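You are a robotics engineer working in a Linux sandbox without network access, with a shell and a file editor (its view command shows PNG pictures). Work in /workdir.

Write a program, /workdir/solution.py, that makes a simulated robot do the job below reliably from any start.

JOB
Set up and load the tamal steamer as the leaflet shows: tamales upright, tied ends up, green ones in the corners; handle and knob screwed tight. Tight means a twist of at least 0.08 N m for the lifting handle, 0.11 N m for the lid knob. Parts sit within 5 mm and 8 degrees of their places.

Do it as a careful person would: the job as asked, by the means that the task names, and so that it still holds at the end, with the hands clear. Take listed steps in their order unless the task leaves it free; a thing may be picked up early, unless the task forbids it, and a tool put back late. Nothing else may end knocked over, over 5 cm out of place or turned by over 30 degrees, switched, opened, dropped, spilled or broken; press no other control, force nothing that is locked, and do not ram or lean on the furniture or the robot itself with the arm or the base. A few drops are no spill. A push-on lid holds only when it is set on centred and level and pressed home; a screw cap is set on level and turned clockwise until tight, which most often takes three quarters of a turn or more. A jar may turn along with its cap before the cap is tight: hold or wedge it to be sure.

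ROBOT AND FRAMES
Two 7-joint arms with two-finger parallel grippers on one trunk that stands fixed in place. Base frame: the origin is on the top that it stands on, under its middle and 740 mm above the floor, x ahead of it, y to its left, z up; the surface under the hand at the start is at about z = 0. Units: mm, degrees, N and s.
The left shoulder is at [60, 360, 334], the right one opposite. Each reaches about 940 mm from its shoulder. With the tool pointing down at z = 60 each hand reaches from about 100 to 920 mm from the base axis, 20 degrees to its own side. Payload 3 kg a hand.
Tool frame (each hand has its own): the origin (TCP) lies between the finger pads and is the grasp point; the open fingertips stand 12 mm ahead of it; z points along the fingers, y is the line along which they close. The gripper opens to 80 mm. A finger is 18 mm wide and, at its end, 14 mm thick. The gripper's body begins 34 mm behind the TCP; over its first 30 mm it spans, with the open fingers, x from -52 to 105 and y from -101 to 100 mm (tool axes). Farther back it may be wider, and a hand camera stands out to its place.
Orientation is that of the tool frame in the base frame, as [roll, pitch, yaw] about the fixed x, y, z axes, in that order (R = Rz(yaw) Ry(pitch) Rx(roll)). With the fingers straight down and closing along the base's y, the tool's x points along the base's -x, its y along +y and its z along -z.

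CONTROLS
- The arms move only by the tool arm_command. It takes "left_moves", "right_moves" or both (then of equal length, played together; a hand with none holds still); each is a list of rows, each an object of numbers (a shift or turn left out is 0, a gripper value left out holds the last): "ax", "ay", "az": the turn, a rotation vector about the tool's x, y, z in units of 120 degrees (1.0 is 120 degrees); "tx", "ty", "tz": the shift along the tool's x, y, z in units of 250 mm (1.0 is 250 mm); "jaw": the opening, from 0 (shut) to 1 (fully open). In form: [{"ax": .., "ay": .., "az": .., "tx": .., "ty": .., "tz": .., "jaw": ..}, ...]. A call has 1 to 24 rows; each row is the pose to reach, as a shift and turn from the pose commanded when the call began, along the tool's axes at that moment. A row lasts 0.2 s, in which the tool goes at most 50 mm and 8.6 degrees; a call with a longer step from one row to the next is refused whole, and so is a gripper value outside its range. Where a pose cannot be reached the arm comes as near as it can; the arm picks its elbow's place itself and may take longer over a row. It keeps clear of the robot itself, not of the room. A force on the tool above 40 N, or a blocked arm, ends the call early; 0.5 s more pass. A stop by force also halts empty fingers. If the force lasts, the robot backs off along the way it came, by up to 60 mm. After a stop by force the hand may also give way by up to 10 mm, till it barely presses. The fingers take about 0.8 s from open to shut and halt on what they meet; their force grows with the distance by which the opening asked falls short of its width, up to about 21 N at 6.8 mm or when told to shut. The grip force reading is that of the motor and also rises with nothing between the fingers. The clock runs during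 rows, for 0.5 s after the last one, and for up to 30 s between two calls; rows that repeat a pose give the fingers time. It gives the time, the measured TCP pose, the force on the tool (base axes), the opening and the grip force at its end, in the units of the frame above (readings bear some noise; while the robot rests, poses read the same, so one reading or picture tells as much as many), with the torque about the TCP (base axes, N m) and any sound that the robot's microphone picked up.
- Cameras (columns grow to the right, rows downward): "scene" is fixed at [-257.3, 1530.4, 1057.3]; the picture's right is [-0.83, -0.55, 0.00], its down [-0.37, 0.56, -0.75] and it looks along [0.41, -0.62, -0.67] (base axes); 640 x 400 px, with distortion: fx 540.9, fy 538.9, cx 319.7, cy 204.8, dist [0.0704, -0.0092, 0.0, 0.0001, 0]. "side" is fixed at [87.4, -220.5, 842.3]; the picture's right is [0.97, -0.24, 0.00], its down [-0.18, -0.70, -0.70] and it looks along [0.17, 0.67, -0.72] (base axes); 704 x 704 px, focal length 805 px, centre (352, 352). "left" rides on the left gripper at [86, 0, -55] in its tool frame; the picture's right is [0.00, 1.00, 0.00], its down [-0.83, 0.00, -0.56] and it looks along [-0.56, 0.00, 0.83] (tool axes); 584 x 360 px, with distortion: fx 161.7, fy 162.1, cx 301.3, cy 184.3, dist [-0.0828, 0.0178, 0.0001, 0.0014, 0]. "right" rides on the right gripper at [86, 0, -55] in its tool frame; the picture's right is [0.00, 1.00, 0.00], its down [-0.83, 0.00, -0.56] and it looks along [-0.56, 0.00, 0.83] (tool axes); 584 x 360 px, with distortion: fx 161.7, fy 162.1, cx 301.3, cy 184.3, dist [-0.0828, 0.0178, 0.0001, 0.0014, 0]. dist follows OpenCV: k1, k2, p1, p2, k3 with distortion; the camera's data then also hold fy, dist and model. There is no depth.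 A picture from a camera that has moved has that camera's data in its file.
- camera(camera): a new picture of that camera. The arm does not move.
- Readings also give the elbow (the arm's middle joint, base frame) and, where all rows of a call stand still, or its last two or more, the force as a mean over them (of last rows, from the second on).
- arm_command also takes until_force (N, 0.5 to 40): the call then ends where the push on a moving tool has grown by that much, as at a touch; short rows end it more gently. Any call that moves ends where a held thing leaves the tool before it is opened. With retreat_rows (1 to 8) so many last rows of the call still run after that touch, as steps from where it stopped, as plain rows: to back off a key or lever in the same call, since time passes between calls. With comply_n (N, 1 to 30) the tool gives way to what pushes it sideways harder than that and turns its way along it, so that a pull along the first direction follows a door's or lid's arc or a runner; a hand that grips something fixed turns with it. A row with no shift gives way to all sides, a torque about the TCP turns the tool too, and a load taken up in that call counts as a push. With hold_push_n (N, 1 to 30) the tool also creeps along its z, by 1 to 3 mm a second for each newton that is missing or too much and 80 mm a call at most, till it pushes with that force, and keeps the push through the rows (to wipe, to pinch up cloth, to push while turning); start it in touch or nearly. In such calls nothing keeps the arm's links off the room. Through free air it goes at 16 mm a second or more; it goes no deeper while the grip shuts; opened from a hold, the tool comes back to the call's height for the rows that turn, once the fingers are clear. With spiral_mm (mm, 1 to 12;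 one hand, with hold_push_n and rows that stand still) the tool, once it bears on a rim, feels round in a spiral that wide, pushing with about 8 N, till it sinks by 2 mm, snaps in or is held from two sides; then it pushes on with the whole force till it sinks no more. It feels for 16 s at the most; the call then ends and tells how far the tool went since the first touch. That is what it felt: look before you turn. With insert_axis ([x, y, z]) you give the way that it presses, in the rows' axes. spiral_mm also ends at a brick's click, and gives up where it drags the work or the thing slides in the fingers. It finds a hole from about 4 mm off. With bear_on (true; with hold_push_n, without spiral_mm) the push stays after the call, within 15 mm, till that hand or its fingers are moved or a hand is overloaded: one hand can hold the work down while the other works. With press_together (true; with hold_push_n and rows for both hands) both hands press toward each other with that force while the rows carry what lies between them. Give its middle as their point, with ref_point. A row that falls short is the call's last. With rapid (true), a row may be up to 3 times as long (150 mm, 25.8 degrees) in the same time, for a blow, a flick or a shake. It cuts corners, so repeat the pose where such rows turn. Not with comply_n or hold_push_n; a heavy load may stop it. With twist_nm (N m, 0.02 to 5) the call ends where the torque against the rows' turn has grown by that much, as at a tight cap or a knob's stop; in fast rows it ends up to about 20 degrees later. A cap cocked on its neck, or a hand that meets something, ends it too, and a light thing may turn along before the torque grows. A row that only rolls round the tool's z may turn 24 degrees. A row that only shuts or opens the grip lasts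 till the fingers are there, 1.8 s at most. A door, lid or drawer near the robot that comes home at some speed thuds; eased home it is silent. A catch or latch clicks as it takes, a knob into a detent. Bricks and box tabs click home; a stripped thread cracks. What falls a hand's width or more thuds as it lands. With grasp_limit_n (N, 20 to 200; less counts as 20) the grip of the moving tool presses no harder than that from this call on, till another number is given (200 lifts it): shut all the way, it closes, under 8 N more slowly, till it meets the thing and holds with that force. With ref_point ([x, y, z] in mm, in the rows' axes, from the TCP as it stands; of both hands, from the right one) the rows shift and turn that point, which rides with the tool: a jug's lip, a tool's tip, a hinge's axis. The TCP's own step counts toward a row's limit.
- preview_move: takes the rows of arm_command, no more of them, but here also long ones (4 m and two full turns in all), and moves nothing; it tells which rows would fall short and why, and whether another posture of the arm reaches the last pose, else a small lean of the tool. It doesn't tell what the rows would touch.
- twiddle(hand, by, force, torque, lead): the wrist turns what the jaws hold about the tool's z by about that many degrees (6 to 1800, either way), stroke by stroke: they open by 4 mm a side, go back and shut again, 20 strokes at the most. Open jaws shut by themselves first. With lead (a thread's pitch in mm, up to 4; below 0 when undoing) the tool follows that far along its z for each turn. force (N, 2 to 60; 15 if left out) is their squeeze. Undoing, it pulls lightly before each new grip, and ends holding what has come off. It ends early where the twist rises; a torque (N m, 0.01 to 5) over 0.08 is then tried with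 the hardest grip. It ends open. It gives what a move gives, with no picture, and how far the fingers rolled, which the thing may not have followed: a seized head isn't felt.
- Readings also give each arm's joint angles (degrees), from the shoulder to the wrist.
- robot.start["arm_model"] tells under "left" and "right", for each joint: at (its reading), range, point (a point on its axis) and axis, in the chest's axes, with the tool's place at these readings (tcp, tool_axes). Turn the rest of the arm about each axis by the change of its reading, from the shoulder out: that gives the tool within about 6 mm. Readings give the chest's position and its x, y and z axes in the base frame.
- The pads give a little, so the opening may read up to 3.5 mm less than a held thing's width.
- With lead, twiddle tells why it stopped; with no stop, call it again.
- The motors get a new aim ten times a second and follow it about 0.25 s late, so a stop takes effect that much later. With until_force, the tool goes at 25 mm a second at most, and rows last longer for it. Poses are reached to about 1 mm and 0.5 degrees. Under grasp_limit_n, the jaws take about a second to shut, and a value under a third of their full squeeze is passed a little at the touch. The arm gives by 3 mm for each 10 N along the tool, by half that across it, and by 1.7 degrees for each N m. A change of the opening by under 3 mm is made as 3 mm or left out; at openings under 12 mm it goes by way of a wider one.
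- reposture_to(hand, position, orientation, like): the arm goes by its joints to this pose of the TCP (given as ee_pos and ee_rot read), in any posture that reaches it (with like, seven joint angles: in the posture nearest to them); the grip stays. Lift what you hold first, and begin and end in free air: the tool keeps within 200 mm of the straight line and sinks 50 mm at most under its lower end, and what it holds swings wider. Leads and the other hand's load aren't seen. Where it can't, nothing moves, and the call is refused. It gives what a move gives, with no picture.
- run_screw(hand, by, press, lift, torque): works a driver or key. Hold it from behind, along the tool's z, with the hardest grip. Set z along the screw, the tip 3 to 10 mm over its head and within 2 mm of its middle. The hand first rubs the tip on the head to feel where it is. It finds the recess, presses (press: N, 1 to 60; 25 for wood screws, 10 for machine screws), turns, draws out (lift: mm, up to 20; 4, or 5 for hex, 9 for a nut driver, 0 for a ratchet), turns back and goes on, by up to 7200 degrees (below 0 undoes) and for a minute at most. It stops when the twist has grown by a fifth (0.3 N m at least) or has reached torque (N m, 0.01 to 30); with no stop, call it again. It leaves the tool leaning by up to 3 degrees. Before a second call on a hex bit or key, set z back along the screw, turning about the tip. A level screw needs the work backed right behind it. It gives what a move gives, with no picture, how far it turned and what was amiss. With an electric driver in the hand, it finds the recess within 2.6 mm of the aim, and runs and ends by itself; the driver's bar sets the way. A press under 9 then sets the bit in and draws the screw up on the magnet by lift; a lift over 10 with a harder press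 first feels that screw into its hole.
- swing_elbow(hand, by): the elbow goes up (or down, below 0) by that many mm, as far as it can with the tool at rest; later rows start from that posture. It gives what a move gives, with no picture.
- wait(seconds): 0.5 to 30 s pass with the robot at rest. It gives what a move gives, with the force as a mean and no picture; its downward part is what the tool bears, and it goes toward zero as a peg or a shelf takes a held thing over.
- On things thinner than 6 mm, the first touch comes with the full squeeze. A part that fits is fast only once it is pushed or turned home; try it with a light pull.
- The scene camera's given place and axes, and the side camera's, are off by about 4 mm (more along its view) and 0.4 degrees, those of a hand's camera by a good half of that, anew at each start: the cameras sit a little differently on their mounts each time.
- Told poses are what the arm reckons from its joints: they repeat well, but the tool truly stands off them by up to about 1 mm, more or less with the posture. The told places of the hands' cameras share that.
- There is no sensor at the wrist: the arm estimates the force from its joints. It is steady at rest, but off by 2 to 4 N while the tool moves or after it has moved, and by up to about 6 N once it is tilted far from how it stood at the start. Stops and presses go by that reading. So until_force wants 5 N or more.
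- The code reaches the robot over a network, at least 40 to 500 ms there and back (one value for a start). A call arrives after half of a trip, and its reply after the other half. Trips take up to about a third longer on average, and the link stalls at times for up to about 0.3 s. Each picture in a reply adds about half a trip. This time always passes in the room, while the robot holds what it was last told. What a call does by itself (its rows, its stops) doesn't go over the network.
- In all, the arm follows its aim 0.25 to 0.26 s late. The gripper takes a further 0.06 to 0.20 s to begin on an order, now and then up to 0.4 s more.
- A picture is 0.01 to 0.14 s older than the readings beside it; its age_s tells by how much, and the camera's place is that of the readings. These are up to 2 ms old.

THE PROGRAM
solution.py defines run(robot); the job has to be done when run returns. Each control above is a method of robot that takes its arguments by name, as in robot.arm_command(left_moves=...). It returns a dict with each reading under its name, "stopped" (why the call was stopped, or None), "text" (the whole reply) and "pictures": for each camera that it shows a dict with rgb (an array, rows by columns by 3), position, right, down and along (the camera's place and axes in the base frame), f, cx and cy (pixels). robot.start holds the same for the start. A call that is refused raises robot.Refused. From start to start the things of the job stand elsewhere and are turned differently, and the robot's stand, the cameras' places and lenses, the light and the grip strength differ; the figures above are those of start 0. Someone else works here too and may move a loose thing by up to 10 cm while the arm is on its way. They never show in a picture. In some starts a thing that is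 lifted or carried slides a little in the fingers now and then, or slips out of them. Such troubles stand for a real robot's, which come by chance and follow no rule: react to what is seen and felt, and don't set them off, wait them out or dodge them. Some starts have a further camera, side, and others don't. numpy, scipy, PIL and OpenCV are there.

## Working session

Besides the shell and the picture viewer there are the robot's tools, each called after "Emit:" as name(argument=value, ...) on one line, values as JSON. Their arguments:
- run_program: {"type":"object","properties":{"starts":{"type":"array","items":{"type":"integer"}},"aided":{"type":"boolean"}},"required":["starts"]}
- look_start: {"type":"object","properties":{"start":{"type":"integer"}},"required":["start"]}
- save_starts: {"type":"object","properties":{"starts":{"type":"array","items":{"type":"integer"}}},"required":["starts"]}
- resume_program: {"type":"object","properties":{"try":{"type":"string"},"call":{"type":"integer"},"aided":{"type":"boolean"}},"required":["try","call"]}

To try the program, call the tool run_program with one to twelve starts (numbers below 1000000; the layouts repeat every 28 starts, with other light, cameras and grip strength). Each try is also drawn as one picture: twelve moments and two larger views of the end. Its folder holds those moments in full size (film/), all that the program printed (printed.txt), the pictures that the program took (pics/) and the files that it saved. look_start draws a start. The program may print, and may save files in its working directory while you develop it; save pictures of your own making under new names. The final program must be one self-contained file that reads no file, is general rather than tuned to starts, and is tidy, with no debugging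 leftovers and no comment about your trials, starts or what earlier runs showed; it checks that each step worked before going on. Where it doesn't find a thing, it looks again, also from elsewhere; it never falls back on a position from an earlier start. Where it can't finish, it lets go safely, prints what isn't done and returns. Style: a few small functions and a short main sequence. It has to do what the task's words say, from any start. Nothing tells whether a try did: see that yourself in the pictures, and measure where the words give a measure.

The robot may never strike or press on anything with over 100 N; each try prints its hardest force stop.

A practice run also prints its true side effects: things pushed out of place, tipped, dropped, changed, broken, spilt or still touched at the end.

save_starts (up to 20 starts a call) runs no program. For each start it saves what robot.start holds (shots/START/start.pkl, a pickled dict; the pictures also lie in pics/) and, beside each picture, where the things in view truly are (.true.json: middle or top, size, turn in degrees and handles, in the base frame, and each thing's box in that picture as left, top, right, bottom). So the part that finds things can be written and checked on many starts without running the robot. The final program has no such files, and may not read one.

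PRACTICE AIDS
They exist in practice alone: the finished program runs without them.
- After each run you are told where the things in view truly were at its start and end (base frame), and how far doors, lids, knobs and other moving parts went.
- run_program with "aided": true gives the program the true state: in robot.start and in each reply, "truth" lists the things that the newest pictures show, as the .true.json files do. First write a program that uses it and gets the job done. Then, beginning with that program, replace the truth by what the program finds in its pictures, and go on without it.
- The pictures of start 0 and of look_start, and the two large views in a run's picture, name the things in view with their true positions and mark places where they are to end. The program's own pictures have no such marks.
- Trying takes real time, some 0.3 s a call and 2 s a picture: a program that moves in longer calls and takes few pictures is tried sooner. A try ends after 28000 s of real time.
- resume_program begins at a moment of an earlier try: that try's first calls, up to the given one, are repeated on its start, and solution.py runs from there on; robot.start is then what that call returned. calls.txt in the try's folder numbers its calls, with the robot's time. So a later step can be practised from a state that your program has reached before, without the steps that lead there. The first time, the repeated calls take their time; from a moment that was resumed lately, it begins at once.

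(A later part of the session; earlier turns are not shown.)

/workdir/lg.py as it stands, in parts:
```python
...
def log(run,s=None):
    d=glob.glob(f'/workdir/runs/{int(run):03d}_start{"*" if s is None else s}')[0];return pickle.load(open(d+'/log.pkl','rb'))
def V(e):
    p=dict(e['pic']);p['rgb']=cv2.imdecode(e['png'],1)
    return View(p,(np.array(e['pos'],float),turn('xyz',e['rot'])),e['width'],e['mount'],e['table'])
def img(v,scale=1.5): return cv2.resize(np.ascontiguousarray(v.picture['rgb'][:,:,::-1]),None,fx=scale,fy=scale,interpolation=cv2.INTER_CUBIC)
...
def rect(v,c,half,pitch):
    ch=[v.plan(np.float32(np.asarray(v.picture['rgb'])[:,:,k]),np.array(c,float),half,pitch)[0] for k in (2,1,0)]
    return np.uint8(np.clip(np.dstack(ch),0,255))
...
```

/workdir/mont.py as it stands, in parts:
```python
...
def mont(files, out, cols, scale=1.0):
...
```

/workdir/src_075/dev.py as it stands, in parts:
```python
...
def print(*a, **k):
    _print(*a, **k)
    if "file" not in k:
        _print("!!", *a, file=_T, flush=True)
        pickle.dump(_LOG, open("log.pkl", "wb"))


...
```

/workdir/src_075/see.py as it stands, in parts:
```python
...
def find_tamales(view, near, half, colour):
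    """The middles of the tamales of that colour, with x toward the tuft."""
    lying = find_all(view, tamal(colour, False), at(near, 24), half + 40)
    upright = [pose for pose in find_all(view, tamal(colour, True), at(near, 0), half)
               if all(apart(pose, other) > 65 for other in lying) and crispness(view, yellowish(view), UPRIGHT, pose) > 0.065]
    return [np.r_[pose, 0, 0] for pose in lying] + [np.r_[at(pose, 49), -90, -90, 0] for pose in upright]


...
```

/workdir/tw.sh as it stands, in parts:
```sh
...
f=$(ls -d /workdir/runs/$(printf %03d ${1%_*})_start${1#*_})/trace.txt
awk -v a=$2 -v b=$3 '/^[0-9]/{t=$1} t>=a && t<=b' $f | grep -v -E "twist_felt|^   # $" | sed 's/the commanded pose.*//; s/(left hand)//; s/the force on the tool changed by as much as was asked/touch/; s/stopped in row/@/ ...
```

View /workdir/v/a.png

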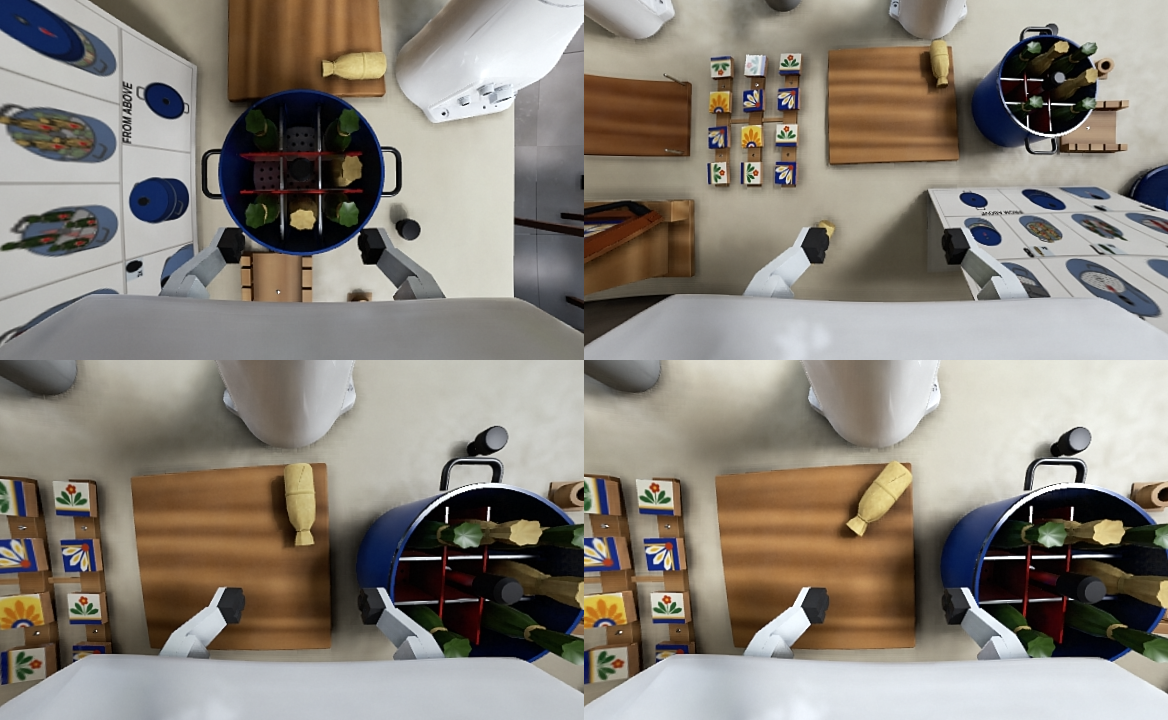

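```bash
cd /workdir && sed -n '312,330p;345,440p' runs/075_start145/trace.txt | sed 's/the commanded pose.*//; s/ q [-0-9,]*//; s/ T [-0-9.]*//' | grep -v "look_down" | cut -c1-170
```

```text
== a red divider {'silver': False, 'side': -1}
   look 30
   # plate [339.64, 766.91, 60.0, 0.16]
458 l jaws<take n1 379.3,767.1,124.9 y0 l34 F 0.4,-0.1,1.1 w 12.1 0.1
460 l travel<take n5 374.8,766.5,88.0 y0 l-0 F 0.1,0.7,0.9 w 12.1 0.0
462 l lower<reach_round n5 375.2,767.7,66.1 y0 l-0 F 0.4,0.9,1.7 w 12.1 0.0
463 l jaws<take n1 375.1,767.7,66.2 y0 l-0 F 0.8,1.0,1.7 w 2.0 32.2
464 l travel<seat n4 375.6,766.7,211.4 y0 l-0 F -0.3,1.1,0.3 w 0.0 23.2 stopped in row 4 (left hand): the held thing left the tool; 
!! Trouble with a red divider: it slipped out of the fingers.
   # 
466 l jaws<release n1 375.5,766.8,211.5 y0 l-0 F -0.6,1.1,0.0 w 10.1 0.0
466 l recover n1 375.4,766.9,235.5 y0 l-0 F -1.0,0.7,-0.9 w 10.1 0.1
   look 31
   # pot [340.89, 562.78, 0.0, 3.62]
   look 36
   look 37
   look 38
   look 39
   look 40
   look 41
   # stray [352.7, 788.68, 43.64, 0.36, 0.1, 236.86] 0.93 8
   # pick [352.67, 797.85, 57.51] [-1.33, 0.0, -18.0] 25
   # lay [579.9, 29.88, 33.29] [-181.68, 0.0, -30.0]
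522 l travel<lay_aside n2 450.9,766.6,210.4 y0 l34 F -0.2,0.6,0.9 w 80.0 0.0
524 l travel<lay_aside n6 352.5,812.5,210.2 y-2 l-0 F 1.9,-1.0,-0.3 w 24.6 0.0
526 l travel<lay_aside n3 353.6,812.2,101.3 y-2 l0 F 0.9,0.7,0.4 w 24.6 0.1
530 l lower<lay_aside n16 352.7,797.4,55.7 y-2 l0 F 0.3,1.0,-0.4 w 24.6 0.5
535 l jaws<lay_aside n1 352.4,802.1,59.7 y-1 l0 F 1.4,9.9,4.2 w 9.0 32.0
538 l lay_aside<retrieve n11 352.7,797.1,116.6 y-1 l-0 F 1.1,0.5,-1.5 w 5.5 31.7
540 l travel<lay_aside n5 352.5,797.0,290.0 y-1 l0 F 0.2,1.5,-2.0 w 5.5 31.8
545 l travel<lay_aside n24 444.4,88.9,289.6 y-168 l-0 F 0.2,-0.6,0.5 w 5.5 32.6
546 l travel<lay_aside n2 450.9,30.1,289.8 y179 l0 F 0.0,-0.1,0.0 w 5.5 31.6
548 l travel<lay_aside n4 581.1,30.8,289.5 y178 l0 F 0.6,-0.4,-0.4 w 5.5 32.0
550 l travel<lay_aside n6 580.6,30.3,63.7 y178 l0 F -0.2,0.4,-0.9 w 5.5 32.4
552 l lower<lay_aside n14 580.5,30.4,50.5 y178 l0 F -0.4,0.9,1.1 w 5.5 32.2 stopped in row 7 (left hand): the force on the tool changed by as much as was asked; 
553 l lower<lay_aside n10 580.2,30.3,50.6 y178 l0 F -0.7,-0.8,1.4 w 5.5 32.2 stopped in row 3 (left hand): the force on the tool changed by as much as was asked; 
554 l jaws<release n1 580.2,30.5,50.5 y178 l0 F -0.7,-0.3,-0.5 w 27.3 0.1
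555 l lay_aside<retrieve n1 579.3,15.4,76.2 y178 l0 F -1.1,0.4,0.4 w 27.3 0.0
556 l lay_aside<retrieve n2 580.5,15.8,149.8 y178 l0 F 0.0,0.5,-0.5 w 27.3 0.1
   look 42
   look 43
   look 44
   look 45
   look 46
   look 47
   look 48
   look 49
   # stray [586.82, 97.88, 1.82, -5.46, 0.01, 1071.0] 1.1 8
592 l travel<hand_over n7 580.1,-33.1,390.9 y-90 l34 F -1.6,-1.5,0.8 w 80.0 0.1
593 l travel<hand_over n4 450.5,-33.2,389.5 y-90 l34 F -1.0,-0.6,0.6 w 80.0 0.2
597 l travel<hand_over n16 341.2,563.4,390.0 y0 l-0 F 0.4,0.5,0.4 w 80.0 0.0
603 r travel<hand_over n24 451.2,94.2,269.1 y175 l-0 F -0.8,-0.5,-0.6 w 80.0 0.1
604 r travel<hand_over n5 627.9,93.3,269.9 y174 l-0 F -1.4,-1.6,0.2 w 74.1 0.0
606 r travel<hand_over n6 627.2,94.6,29.2 y174 l-0 F -1.4,-0.8,0.1 w 74.1 0.0
609 r lower<hand_over n11 627.5,94.2,16.1 y174 l-0 F -1.5,0.4,2.5 w 74.1 0.0 stopped in row 10 (right hand): the force on the tool changed by as much as was asked; 
611 r lower<hand_over n5 627.1,94.1,15.9 y174 l-0 F -1.3,-0.1,1.6 w 74.1 0.0 stopped in row 4 (right hand): the force on the tool changed by as much as was asked; 
612 r jaws<hand_over n1 627.0,93.6,16.1 y174 l-0 F -0.6,-0.6,-1.0 w 54.2 0.1 stopped in row 1 (right hand): the force on the tool passed its limit at 40 N (the readings a
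614 r travel<hand_over n7 627.1,93.3,269.6 y174 l-0 F -0.8,-2.0,-1.0 w 54.2 0.1
619 r travel<hand_over n24 500.0,101.0,269.9 y-0 l-0 F -0.2,0.3,1.0 w 54.2 0.2
622 r hand_over<take_divider n12 499.8,100.9,270.1 y0 l-0 F 0.6,-1.6,-2.7 w 54.2 0.1
626 l hand_over<take_divider n13 575.2,107.8,388.9 y-0 l-0 F -0.3,0.9,0.4 w 80.0 0.0
627 l jaws<take n1 575.6,109.2,388.7 y-0 l-0 F -1.0,0.9,0.7 w 14.4 0.1
628 l travel<take n2 575.8,109.7,324.0 y-0 l-0 F -0.3,-0.4,-1.1 w 14.4 0.0
630 l lower<reach_round n5 575.8,109.9,302.0 y-0 l-0 F 1.0,0.1,0.1 w 14.4 0.1
631 l jaws<take n1 575.7,109.9,302.1 y-0 l-0 F 0.9,-0.2,-0.1 w 0.0 25.6
632 l jaws<hand_over n1 575.8,109.9,302.1 y-0 l-0 F 1.2,0.0,-0.1 w 30.0 0.0
634 l travel<hand_over n3 575.1,110.0,389.5 y-0 l-0 F 0.6,1.6,-0.1 w 30.0 0.2
635 l travel<hand_over n4 449.6,110.2,389.3 y-0 l-0 F 0.1,0.5,0.0 w 30.0 0.1
638 l travel<hand_over n12 340.1,562.9,390.1 y-0 l-0 F -0.1,-0.3,-0.4 w 30.0 0.1
644 r lower<recover n24 500.4,100.2,150.1 y0 l-0 F 0.2,-2.0,-0.5 w 54.2 0.1
647 r lower<recover n24 499.9,100.5,108.3 y-0 l0 F 2.5,-0.5,-0.4 w 54.2 0.1 stopped in row 11 (right hand): the force on the tool changed by as much as was asked; 
648 r lower<recover n19 500.2,100.6,108.2 y-0 l0 F 1.6,-1.1,0.0 w 54.2 0.1 stopped in row 2 (right hand): the force on the tool changed by as much as was asked; 
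649 r jaws<release n1 499.8,100.1,108.2 y-0 l0 F 2.0,-0.8,-0.9 w 64.4 0.2
651 r recover<hand_over n4 499.4,98.7,234.9 y-0 l0 F 0.8,-1.0,-2.1 w 64.4 0.0
652 r travel<park n4 499.1,99.0,380.5 y-0 l-0 F 0.5,-2.2,-1.9 w 64.4 0.1
655 r travel<park n12 419.5,-360.8,378.4 y-0 l-0 F -0.1,0.7,0.3 w 64.4 0.1
!! Trouble with a red divider: the grip missed.
   # 
656 l jaws<release n1 340.8,562.5,389.9 y-0 l-0 F -1.0,-0.4,0.4 w 40.2 0.1
   look 50
   # pot [340.89, 562.75, 0.0, 3.68]
   # ridge [0.0, 0.0]
   look 51
   # plate None
   look 52
```

```bash
cd /workdir && python3 lg.py 75_145 31 33 35 43
```

```text
(no output)
```

View /workdir/v/a.png

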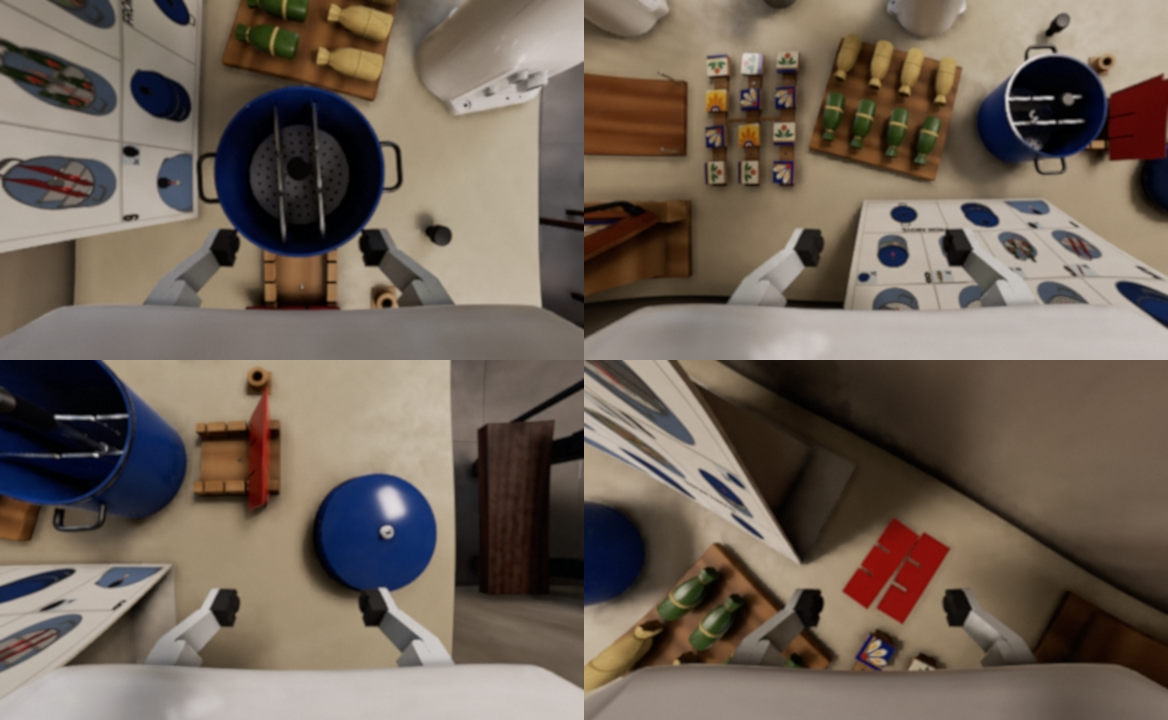

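```bash
cd /workdir && awk '/Trouble with a corn tamal: it slipped/{f=1} f' runs/075_start143/trace.txt | grep -E "^!!|^==|# (survey|way|make room|close|tuft|plumb)|look [0-9]|left the tool" | sed 's/the commanded pose.*//; s/ q [-0-9,]*//; s/ T [-0-9.]*//; s/np.float64//; s/\([0-9]\)\.[0-9]*\([],]\)/\1\2/g' | tr '\n' '|' | sed 's/| *#/ #/g; s/|   look/ L/g; s/|/\n/g' | cut -c1-900 | head -60; grep "# leaflet" runs/075_start143/trace.txt
```

```text
!! Trouble with a corn tamal: it slipped out of the fingers. L 147 # tuft 0.019999999552965164 L 148 L 149 # close None L 150 # close None L 151 # close None
!! Trouble with a corn tamal: it was lost from sight. L 152 # tuft 0.0 L 153 L 154 # close None L 155 # close None L 156 # close [450, 285, 49, -90, -90, 0] L 157 # survey [448, 285, 58, -90, -90, 0] # way ((-90.0), 30) 2 L 158 # tuft 1.0
== a corn tamal {'colour': 'corn', 'cell': array([ 2.93915232e-15, -4.80000000e+01]), 'axis': -90} L 159 L 160 # close [272, 303, 24, -4, 0, 0] L 161 # survey [272, 302, 30, -4, 0, 0] # way ((-4.32588072668117), 30) 1 L 162 # plumb -52.0 L 163 # close [524, 62, 49, -90, -90, 0] L 164 # close [525, 62, 49, -90, -90, 0] L 165 # survey [525, 62, 48, -90, -90, 0] # way ((-89.99999999999999), 30) 0
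1605 l travel<load_tamal n24 403,407,227.6 y-43 l30 F 0,-0,-0.1 w 16.0 0.0 heard: thud stopped in row 7 (left hand): the held thing left the tool; 
!! Trouble with a corn tamal: it slipped out of the fingers. L 166 # tuft 0.0 L 167 L 168 # close [482, 469, 24, 64, 0, 0] L 169 # close [481, 469, 24, 65, 0, 0] L 170 # survey [482, 469, 18, 65, 2, 0] # way None 0 # make room [-35, -77, -0, 0] 0 173.45 # make room [-20, -45, -0, 0] 0 208.34 # make room [9, -9, 0, -38] 0 245.9 # make room [-12, 1, 0, 38] 0 250.45 # make room [-9, 9, -0, -38] 0 253.36 L 171 # close [469, 487, 24, 24, 0, 0] L 172 # close [468, 488, 24, 24, 0, 0] L 173 # survey [469, 488, 15, 24, 2, 0] # way None 2 # make room [-77, -35, -0, 0] 0 205.61 # make room [-45, -20, -0, 0] 0 225.89 # make room [1, -12, 0, -38] 0 226.33 # make room [-1, 12, -0, -38] 0 248.46 # make room [8, -9, -0, 38] 0 266.04 # make room [-8, 9, 0, 38] 0 278.44 # make room [45, 20, 0, 0] 0 299.22 # make room [77, 35, 0, 0] 0 328.23
!! Trouble with a corn tamal: the hand has no room at the tamal. L 174 # tuft 0.009999999776482582 L 175 L 176 # close [274, 377, 24, 1, 0, 0] L 177 # survey [274, 377, 28, 1, 3, 0] # way None 0 # make room [-3, -12, 0, -38] 0 0.0 L 178 # close [267, 366, 24, -38, 0, 0] L 179 # close [267, 366, 24, -39, 0, 0] L 180 # survey [267, 366, 29, -39, -0, 0] # way ((-39.07952470332772), 30) 0
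1708 l stand_up<take_upright_tamal n6 300,340,92.0 y-39 l30 F -0,-1,-1.4 w 15.4 0.1 stopped in row 5 (left hand): the held thing left the tool; 
!! Trouble with a corn tamal: it slipped out of the fingers. L 181 # tuft 0.0 L 182 L 183 # close [279, 355, 24, -37, 0, 0] L 184 # survey [279, 354, 30, -38, -1, 0] # way ((-38.17278326970559), 30) 0 L 185 # plumb -55.0 L 186 # close [523, 60, 49, -90, -90, 0] L 187 # close [524, 60, 49, -90, -90, 0] L 188 # survey [525, 60, 47, -90, -90, 0] # way ((-90.00000000000001), 30) 0 L 189 # tuft 1.0
== a corn tamal {'colour': 'corn', 'cell': array([48,  0]), 'axis': 0} L 190 L 191 # close [469, 487, 24, 24, 0, 0] L 192 # survey [469, 487, 17, 23, 2, 0] # way None 2 # make room [-77, -34, -0, 0] 0 205.22 # make room [1, -12, 0, -38] 0 224.8 # make room [-45, -20, -0, 0] 0 225.08 # make room [-1, 12, -0, -38] 0 247.1 # make room [8, -9, -0, 38] 0 264.91 # make room [-8, 9, 0, 38] 0 277.58 # make room [45, 20, 0, 0] 0 297.61 # make room [77, 34, 0, 0] 0 326.45
!! Trouble with a corn tamal: the hand has no room at the tamal. L 193 # tuft 0.0 L 194 L 195 # close [469, 488, 24, 24, 0, 0] L 196 # close [469, 488, 24, 24, 0, 0] L 197 # survey [469, 487, 16, 23, -0, 0] # way None 1 # make room [-77, -34, -0, 0] 0 205.65 # make room [1, -12, 0, -38] 0 224.75 # make room [-45, -20, -0, 0] 0 225.34 # make room [-1, 12, -0, -38] 0 247.12 # make room [8, -9, -0, 38] 0 265.05 # make room [-8, 9, 0, 38] 0 277.82 # make room [45, 20, 0, 0] 0 297.54 # make room [77, 34, 0, 0] 0 326.29
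!! Trouble with a corn tamal: the hand has no room at the tamal. L 198 # tuft 0.0 L 199 L 200 # close None L 201 # close None L 202 # close None
!! Trouble with a corn tamal: it was lost from sight. L 203 # tuft 0.0 L 204 L 205 # close None L 206 # close None L 207 # close None
!! Trouble with a corn tamal: it was lost from sight. L 208 # tuft 0.0 L 209 L 210 # close [469, 488, 24, 24, 0, 0] L 211 # close [469, 488, 24, 24, 0, 0] L 212 # survey [469, 488, 15, 23, 1, 0] # way None 2 # make room [-77, -34, -0, 0] 0 206.03 # make room [1, -12, 0, -38] 0 225.24 # make room [-45, -20, -0, 0] 0 225.77 # make room [-1, 12, -0, -38] 0 247.6 # make room [8, -9, -0, 38] 0 265.5 # make room [-8, 9, 0, 38] 0 278.25 # make room [45, 20, 0, 0] 0 298.03 # make room [77, 34, 0, 0] 0 326.79
!! Trouble with a corn tamal: the hand has no room at the tamal. L 213 # tuft 0.0 L 214 L 215 # close [468, 487, 24, 23, 0, 0] L 216 # close [468, 487, 24, 24, 0, 0] L 217 # survey [469, 488, 17, 24, 3, 0] # way None 2 # make room [-77, -34, -0, 0] 0 205.5 # make room [1, -12, 0, -38] 0 225.46 # make room [-45, -20, -0, 0] 0 225.49 # make room [-1, 12, -0, -38] 0 247.7 # make room [8, -9, -0, 38] 0 265.41 # make room [-8, 9, 0, 38] 0 278.0 # make room [45, 20, 0, 0] 0 298.27 # make room [77, 34, 0, 0] 0 327.16
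!! Trouble with a corn tamal: the hand has no room at the tamal. L 218 # tuft 0.0
!! Not done: a corn tamal, the lid, the knob, tightening the knob
   # leaflet [538.45, 233.69, 0.0]
```

```bash
cd /workdir && awk '/^== a green/{f=1} /^== a corn/{f=0} f' runs/075_start139/trace.txt | grep -E "^!!|^==|# (survey|way|make room|pinch|tuft|plumb)|left the tool" | sed 's/the commanded pose.*//; s/ q [-0-9,]*//; s/ T [-0-9.]*//; s/np.float64//' | cut -c1-130; grep -m3 "jaws<take" runs/075_start139/trace.txt | cut -c1-120
```

```text
== a green tamal {'colour': 'green', 'cell': (-45.5, 45.5), 'axis': 0}
   # survey [338.15, 172.69, 28.6, -0.05, 1.83, 0.0]
   # way ((-0.050105588358007935), 30) 5
   # pinch 16.7 19.9 9.8
   # plumb -16.0
   # survey [529.01, 90.78, 48.51, -90.0, -90.0, 0.0]
   # way ((-89.99999999999999), 30) 0
   # pinch 16.7 20.4 10.4
   # tuft 1.0
== a green tamal {'colour': 'green', 'cell': (45.5, 45.5), 'axis': 0}
   # survey [343.32, 238.34, 28.53, -5.19, 1.74, 0.0]
   # way ((-5.193898611355536), 30) 6
   # pinch 16.7 20.2 9.6
   # plumb -17.0
   # survey [533.29, 89.48, 48.2, -90.0, -90.0, 0.0]
   # way ((-90.0), 30) 0
   # pinch 16.7 20.2 9.9
549 l load_tamal n8 447.1,291.3,149.9 y-90 l30 F -0.1,-0.2,-1.6 w 16.6 0.1 stopped in row 6 (left hand): the held thing left the t
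!! Trouble with a green tamal: it slipped out of the fingers.
   # tuft 0.0
   # survey [399.07, 244.28, 36.97, -179.5, 1.42, 0.0]
   # way ((-179.49504228037333), 0) 2
   # pinch 16.7 17.3 1.5
   # pinch 14.0 16.3 8.3
   # survey [332.44, 166.53, 37.45, 2.95, -0.94, 0.0]
   # way ((2.947066514604728), 30) 4
   # pinch 16.7 15.4 16.6
   # pinch 12.1 14.4 7.8
!! Trouble with a green tamal: the tamal does not hang in the fingers as it should.
   # tuft 0.0
   # survey [331.77, 164.67, 35.67, 2.63, -2.73, 0.0]
   # way ((2.6282111499092764), 30) 4
   # pinch 16.7 16.3 0.0
   # pinch 13.0 14.6 4.5
   # pinch 11.3 13.9 10.5
   # plumb -54.0
   # survey [527.02, 97.56, 48.33, -90.0, -90.0, 0.0]
   # way ((-90.0), 30) 0
   # pinch 16.7 17.0 0.0
   # pinch 13.7 14.9 5.4
   # pinch 11.6 14.6 10.3
   # tuft 0.8500000238418579
== a green tamal {'colour': 'green', 'cell': (-45.5, -45.5), 'axis': 0}
   # survey [348.74, 310.69, 28.7, -2.35, 1.54, 0.0]
   # way ((-2.3522545686972762), 30) 5
   # pinch 16.7 20.2 9.7
   # plumb -30.0
   # survey [527.93, 91.21, 48.15, -90.0, -90.0, 0.0]
   # way ((-90.0), 30) 0
   # pinch 16.7 20.4 10.2
   # tuft 1.0
== a green tamal {'colour': 'green', 'cell': (45.5, -45.5), 'axis': 0}
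   # survey [353.73, 376.12, 29.43, -7.34, 1.17, 0.0]
   # way ((-7.340524863600493), 35) 3
   # pinch 16.7 19.9 10.1
   # plumb -38.0
   # survey [527.16, 91.18, 48.5, -90.0, -90.0, 0.0]
   # way ((-90.0), 30) 0
   # pinch 16.7 20.4 10.8
   # tuft 1.0
77 l jaws<take n1 281.1,958.2,99.9 y0 l-0 F -2.0,-1.0,-2.2 T 0.14 w 25.0 0.0 q -37,40,-36,106,32,44,-90
82 l jaws<take n1 281.5,957.3,54.3 y0 l0 F 0.3,-0.6,-2.2 T 0.13 w 5.0 22.3 q -38,45,-33,104,36,41,-92
125 l jaws<take n1 195.0,779.3,115.2 y92 l0 F -0.7,-1.5,-0.5 T 0.07 w 43.0 0.0 q -42,8,-29,149,9,25,14
```

```bash
cd /workdir && awk '/^== a green/{n++} n==2' runs/075_start139/trace.txt | sed -n '38,125p' | sed 's/the commanded pose.*//; s/ q [-0-9,]*//; s/ T [-0-9.]*//; s/np.float64//' | grep -v "look_down\|# close\|close_in" | cut -c1-150; python3 lg.py 75_143 171 172 190 191
```

```text
540 l travel<pinch n12 532.7,89.2,140.0 y-90 l30 F 0.0,-0.6,-2.6 w 37.9 0.1
541 l travel<pinch n1 532.6,89.1,116.7 y-90 l30 F 1.1,-1.9,-2.1 w 37.9 0.0
543 l lower<reach_round n5 533.4,89.1,91.3 y-90 l30 F -0.4,-0.1,-1.4 w 37.9 0.0
545 l jaws<pinch n1 533.5,89.4,91.1 y-90 l30 F -0.3,0.0,-1.4 w 20.2 9.9
   # pinch 16.7 20.2 9.9
546 l load_tamal n4 533.4,89.9,149.4 y-90 l30 F -1.1,0.2,-3.9 w 19.9 9.8
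549 l load_tamal n8 447.1,291.3,149.9 y-90 l30 F -0.1,-0.2,-1.6 w 16.6 0.1 stopped in row 6 (left hand): the held thing left the tool; 
!! Trouble with a green tamal: it slipped out of the fingers.
   # 
550 l jaws<release n1 447.2,291.4,149.9 y-90 l30 F -0.1,-0.7,-2.0 w 26.4 0.1
552 l recover n3 446.7,291.3,235.2 y-90 l30 F -1.1,1.5,-3.7 w 26.4 0.1
   look 46
   # pot [335.61, 549.31, 0.0, -0.57]
   # tuft 0.0
   look 47
   look 48
   look 49
577 l survey<take_upright_tamal n2 443.8,175.8,140.7 y0 l30 F 0.5,-0.8,-3.2 w 79.9 0.0
   look 50
   # survey [399.07, 244.28, 36.97, -179.5, 1.42, 0.0]
   # way ((-179.49504228037333), 0) 2
585 l travel<pinch n24 362.0,241.1,140.4 y-172 l1 F 1.5,-0.3,-4.4 w 37.4 0.0
586 l travel<pinch n1 358.4,243.8,140.0 y-180 l0 F -0.6,-2.3,-0.1 w 37.4 0.0
587 l travel<pinch n2 357.7,244.5,63.0 y-179 l-0 F -1.7,-1.5,-1.5 w 37.4 0.0
589 l lower<reach_round n5 358.3,243.9,37.7 y-179 l-0 F 1.0,-1.1,-2.0 w 37.4 0.1
590 l jaws<pinch n1 358.3,243.9,37.8 y-179 l-0 F 1.1,-1.3,-1.8 w 17.3 1.5
   # pinch 16.7 17.3 1.5
592 l jaws<pinch n1 358.3,243.9,37.7 y-179 l-0 F 0.9,-1.1,-2.0 w 28.3 0.0
593 l jaws<pinch n1 358.3,243.9,37.7 y-179 l-0 F 1.0,-0.9,-1.9 w 16.3 8.3
   # pinch 14.0 16.3 8.3
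596 l stand_up<take_upright_tamal n6 358.3,243.8,118.0 y-179 l-0 F 0.2,-0.2,-3.5 w 16.3 8.5
601 l stand_up<take_upright_tamal n24 335.2,170.6,117.5 y-1 l-0 F 0.8,0.6,-3.6 w 16.3 7.7
606 l lower<stand_up n12 376.1,170.6,33.0 y-1 l0 F -0.8,-0.2,-2.4 w 16.3 8.2
608 l jaws<release n1 375.8,170.5,32.9 y-1 l0 F -1.2,-0.3,-3.4 w 36.2 0.1
609 l stand_up<take_upright_tamal n3 375.1,170.2,140.3 y-1 l-0 F 0.5,-0.3,-2.2 w 36.2 0.0
   look 51
   look 52
616 l survey<take_upright_tamal n2 369.5,96.5,139.9 y0 l30 F -1.4,-1.7,-3.4 w 79.7 0.1
   look 53
   # survey [332.44, 166.53, 37.45, 2.95, -0.94, 0.0]
   # way ((2.947066514604728), 30) 4
620 l travel<pinch n2 373.4,169.0,140.0 y3 l30 F 0.5,-1.9,-1.9 w 37.9 0.1
622 l travel<pinch n2 373.6,169.3,64.8 y3 l30 F 0.8,-1.1,-2.8 w 37.9 0.1
624 l lower<reach_round n5 373.6,168.8,39.9 y3 l30 F 0.4,-1.2,-2.7 w 37.9 0.1
625 l jaws<pinch n1 373.5,168.9,39.9 y3 l30 F 0.4,-0.9,-2.7 w 15.4 16.6
   # pinch 16.7 15.4 16.6
627 l jaws<pinch n1 373.5,168.9,39.9 y3 l30 F 0.3,-1.2,-2.8 w 28.1 0.1
628 l jaws<pinch n1 373.5,168.9,39.9 y3 l30 F 0.3,-1.0,-2.7 w 14.4 7.8
   # pinch 12.1 14.4 7.8
630 l stand_up<take_upright_tamal n6 373.3,168.6,118.9 y3 l30 F 0.3,-0.3,-3.1 w 14.4 7.4
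634 l stand_up<take_upright_tamal n13 525.5,95.7,117.1 y-90 l30 F 0.3,-1.3,-3.0 w 14.4 8.0
636 l stand_up<take_upright_tamal n8 525.4,96.0,117.7 y-90 l-30 F -2.5,-1.2,-4.9 w 14.4 7.8
   look 54
!! Trouble with a green tamal: the tamal does not hang in the fingers as it should.
   # 
639 l travel<recover n3 525.2,96.2,235.6 y-90 l-30 F -0.6,-1.5,-3.1 w 14.4 8.1
643 l travel<recover n15 373.1,168.5,234.7 y3 l30 F 0.3,0.2,-3.4 w 14.4 7.2
645 l travel<recover n4 373.9,168.6,100.2 y3 l30 F -0.8,1.6,-2.4 w 14.4 8.3
646 l travel<seat n1 373.4,168.6,70.9 y3 l30 F -0.7,0.7,-2.7 w 14.4 7.8
649 l lower<seat n10 373.1,169.0,40.8 y3 l30 F -0.7,-1.3,-2.7 w 14.4 7.5
650 l jaws<release n1 373.2,169.2,40.8 y3 l30 F -0.5,-1.4,-1.5 w 24.2 0.1
652 l recover n5 373.3,169.0,234.8 y3 l30 F -0.3,-2.1,-3.7 w 24.2 0.1
   look 55
   # pot [335.72, 549.46, 0.0, -0.63]
   # tuft 0.0
   look 56
   look 57
```

View /workdir/v/a.png

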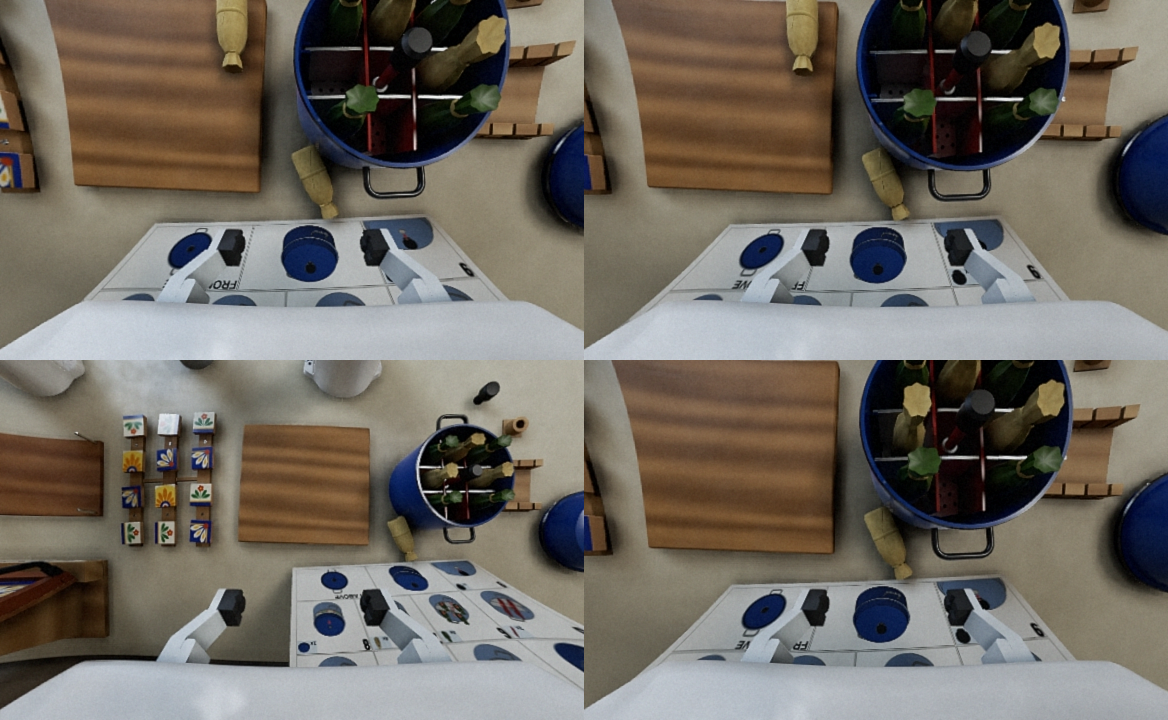

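```bash
cd /workdir && cat runs/0[5-7]*/trace.txt | grep "# pinch" | awk '{o=$3;w=$4;f=$5; if (o>13.9 || o<12.3 || f<14.5) print o,w,f}' | awk '{k=sprintf("%d",$3/2)*2; n[k]++} END{for(k in n) print k, n[k]}' | sort -n | tr '\n' ';'; echo; grep -H "# pinch" runs/0[4-7]*/trace.txt | awk '$5<$4-0.6 || ($6>12.5 && $4>14.2)' | sed 's/runs.//; s/.trace.txt//' | head -30; grep -l broken runs/*/*.txt 2>/dev/null | head; ls runs/075_start139; grep -n -i "leaf\|broke\|tear\|torn" runs/075_start139/calls.txt runs/075_start139/printed.txt | head
```

```text
0 53;4 2;6 4;8 69;10 182;12 176;14 77;16 22;18 2;20 2;
045_start27:   # pinch 17.7 20.5 13.0
045_start8:   # pinch 17.7 20.0 13.1
045_start8:   # pinch 17.7 19.7 12.7
045_start8:   # pinch 17.7 19.9 14.2
045_start8:   # pinch 17.7 20.2 13.1
045_start8:   # pinch 17.7 19.9 12.7
045_start8:   # pinch 17.7 20.0 13.0
045_start8:   # pinch 17.7 19.9 14.3
045_start8:   # pinch 17.7 20.2 13.9
046_start57:   # pinch 17.7 19.8 13.0
046_start57:   # pinch 17.7 19.8 12.6
046_start57:   # pinch 17.7 19.6 13.5
046_start57:   # pinch 17.7 20.0 14.6
046_start57:   # pinch 17.7 19.6 13.8
046_start57:   # pinch 17.7 20.5 16.3
046_start59:   # pinch 17.7 20.0 17.4
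046_start59:   # pinch 17.7 20.3 13.3
046_start59:   # pinch 17.7 20.3 15.1
046_start59:   # pinch 17.7 20.5 14.5
046_start59:   # pinch 17.7 20.3 14.1
046_start59:   # pinch 17.7 20.3 14.8
046_start59:   # pinch 17.7 20.5 14.0
046_start60:   # pinch 17.7 21.1 12.7
046_start61:   # pinch 17.7 19.8 12.7
046_start61:   # pinch 17.7 19.8 14.9
046_start61:   # pinch 17.7 20.5 16.2
046_start61:   # pinch 17.7 20.5 13.5
046_start61:   # pinch 17.7 20.1 15.0
046_start61:   # pinch 17.7 20.1 13.0
046_start66:   # pinch 17.53 19.6 12.9
calls.txt
film
film.png
log.pkl
pics
printed.txt
solution.py
trace.txt
```

```bash
cd /workdir && python3 - <<'E'
from lg import *
L=log(75,139)
ims=[]
for k in (49,50,52,53,57,58):
    v=V(L[k]); c=(399,244,37) if k<51 else (332,166,37)
    ims.append(rect(v,c,75,0.45))
mont(ims,'v/a.png',3)
E
```

```text
(no output)
```

View /workdir/v/a.png

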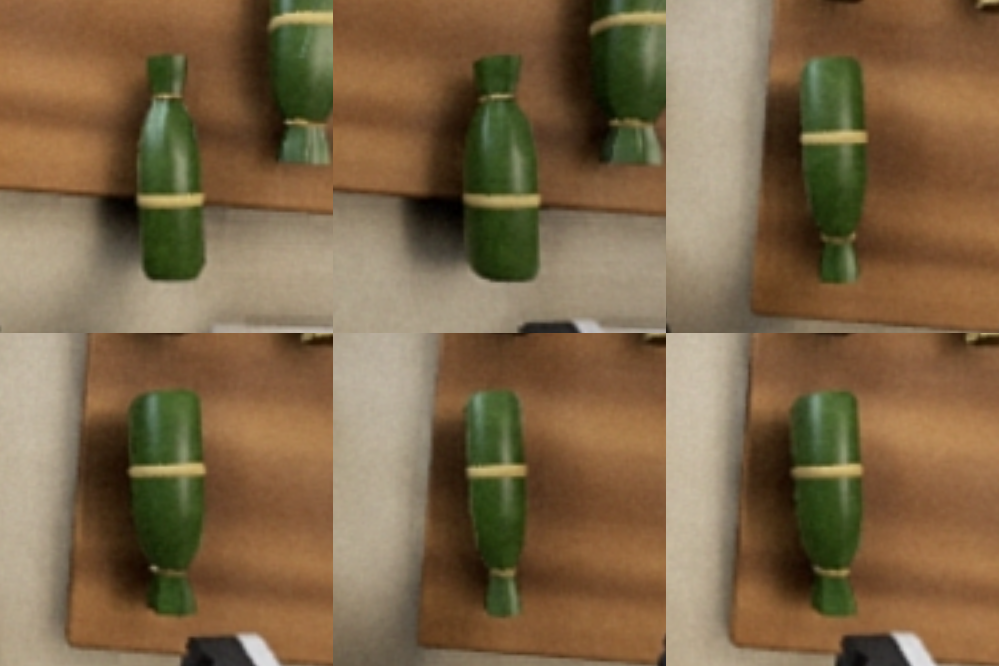

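```bash
cd /workdir && grep -H "# pinch" runs/0[4-7]*/trace.txt | sed 's/runs.//; s/.trace.txt//' | awk '$5<$4-0.5' | head -30; echo; grep -H "# pinch" runs/0[5-7]*/trace.txt | sed 's/runs.//; s/.trace.txt//' | awk '$4>14.2 && $6>14.5 {print $1}' | sort | uniq -c | tr '\n' ' '; echo;  grep -H "# pinch" runs/0[5-7]*/trace.txt | sed 's/runs.//; s/.trace.txt//' | awk '$4>14.2 && $6>15.5'; grep -n "" runs/075_start139/calls.txt | sed -n '1,3p' | cut -c1-200; awk '$0 ~ / 62[4-8]\.[0-9]/' runs/075_start139/calls.txt | cut -c1-200 | head
```

```text
048_start82:   # pinch 13.5 12.5 0.0
059_start103:   # pinch 15.7 15.1 0.1
059_start108:   # pinch 11.01 10.5 0.0
059_start108:   # pinch 8.01 7.0 0.0
059_start108:   # pinch 13.51 13.0 0.1
059_start108:   # pinch 10.51 10.0 0.1
059_start108:   # pinch 11.51 11.0 0.1
059_start111:   # pinch 13.2 12.5 0.0
063_start2:   # pinch 13.3 12.6 0.1
067_start13:   # pinch 15.8 15.1 0.1
074_start1:   # pinch 11.85 10.7 0.0
074_start2:   # pinch 13.45 12.9 0.2
074_start3:   # pinch 15.75 14.8 0.0
075_start139:   # pinch 16.7 15.4 16.6

      7 059_start103:       6 059_start107:       2 059_start108:       2 063_start10:       3 063_start13:       1 063_start3:       4 063_start6:       1 067_start3:       3 067_start6:       1 068_start112:       5 068_start116:       4 068_start117:       4 068_start120:       2 068_start122:       1 068_start123:       2 070_start127:       1 070_start128:       2 070_start129:       6 070_start135:       2 072_start135:       1 073_start135:       1 074_start4:       6 074_start6:       2 075_start137:       1 075_start139:       1 075_start142: 
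059_start103:   # pinch 17.7 20.0 20.4
059_start103:   # pinch 17.7 19.7 16.4
059_start103:   # pinch 17.7 20.3 20.8
059_start103:   # pinch 17.7 20.3 16.3
059_start103:   # pinch 17.7 20.0 19.4
059_start103:   # pinch 17.7 19.7 17.3
059_start107:   # pinch 17.11 20.1 15.7
059_start107:   # pinch 17.11 20.1 15.6
059_start107:   # pinch 17.11 20.1 16.1
063_start10:   # pinch 17.7 27.8 17.8
063_start10:   # pinch 17.7 25.8 17.9
063_start6:   # pinch 17.7 19.7 17.0
063_start6:   # pinch 17.7 20.2 16.1
063_start6:   # pinch 17.7 19.7 15.9
067_start6:   # pinch 17.7 19.9 18.6
068_start116:   # pinch 17.43 20.1 17.1
068_start116:   # pinch 17.43 20.5 17.3
068_start116:   # pinch 17.43 20.5 17.2
068_start116:   # pinch 17.43 20.5 17.2
068_start117:   # pinch 17.85 20.4 15.6
068_start117:   # pinch 17.85 20.2 16.9
068_start120:   # pinch 17.85 20.2 15.6
068_start120:   # pinch 17.85 20.2 15.9
068_start120:   # pinch 17.85 20.2 15.9
070_start127:   # pinch 17.71 20.2 16.3
070_start127:   # pinch 17.71 20.2 16.3
070_start135:   # pinch 17.2 20.6 15.9
070_start135:   # pinch 17.2 20.4 15.9
073_start135:   # pinch 17.2 20.4 16.2
074_start4:   # pinch 17.85 20.3 16.2
074_start6:   # pinch 17.85 19.9 16.5
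074_start6:   # pinch 17.85 20.2 16.3
074_start6:   # pinch 17.85 19.7 16.9
075_start139:   # pinch 16.7 15.4 16.6
075_start142:   # pinch 17.85 20.2 16.2
1:1 1.0 s arm_command
2:2 3.0 s arm_command
3:3 6.7 s arm_command
312 625.0 s arm_command
313 626.6 s arm_command
314 628.1 s arm_command
```

```bash
cd /workdir && python3 - <<'E'
from lg import *
L=log(75,143)
for k in (148,149,150,151,153,154,155,156,199,200,204,205):
    v=V(L[k]); print(k,np.round(L[k]['pos']),[np.round(p).tolist() for p in find_tamales(v,np.array([440,300,14.]),250,corn)])
mont([img(V(L[k]),1) for k in (149,156,199,200)],'v/a.png',2)
E
```

```text
148 [520. 258. 266.] [[270.0, 380.0, 24.0, 1.0, 0.0, 0.0], [268.0, 305.0, 24.0, -4.0, 0.0, 0.0], [451.0, 284.0, 49.0, -90.0, -90.0, 0.0]]
149 [490. 284. 140.] [[271.0, 380.0, 24.0, 1.0, 0.0, 0.0], [269.0, 304.0, 24.0, -4.0, 0.0, 0.0]]
150 [490. 258. 155.] [[269.0, 304.0, 24.0, -4.0, 0.0, 0.0], [271.0, 379.0, 24.0, 0.0, 0.0, 0.0]]
151 [470. 304. 175.] [[270.0, 303.0, 24.0, -4.0, 0.0, 0.0], [272.0, 379.0, 24.0, 0.0, 0.0, 0.0], [449.0, 284.0, 49.0, -90.0, -90.0, 0.0]]
153 [522. 260. 266.] [[271.0, 379.0, 24.0, -0.0, 0.0, 0.0], [269.0, 304.0, 24.0, -4.0, 0.0, 0.0], [448.0, 288.0, 49.0, -90.0, -90.0, 0.0]]
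154 [488. 290. 139.] [[268.0, 304.0, 24.0, -4.0, 0.0, 0.0], [271.0, 379.0, 24.0, -0.0, 0.0, 0.0]]
155 [488. 264. 155.] [[269.0, 304.0, 24.0, -4.0, 0.0, 0.0], [271.0, 380.0, 24.0, 1.0, 0.0, 0.0]]
156 [468. 308. 175.] [[270.0, 379.0, 24.0, 1.0, 0.0, 0.0], [269.0, 303.0, 24.0, -4.0, 0.0, 0.0], [451.0, 284.0, 49.0, -90.0, -90.0, 0.0]]
199 [520. 260. 265.] [[469.0, 482.0, 24.0, 24.0, 0.0, 0.0], [349.0, 529.0, 49.0, -90.0, -90.0, 0.0]]
200 [301. 614. 140.] []
204 [519. 259. 267.] [[470.0, 483.0, 24.0, 23.0, 0.0, 0.0], [349.0, 529.0, 49.0, -90.0, -90.0, 0.0]]
205 [299. 625. 140.] [[403.0, 590.0, 24.0, -13.0, 0.0, 0.0], [330.0, 509.0, 24.0, -56.0, 0.0, 0.0]]
```

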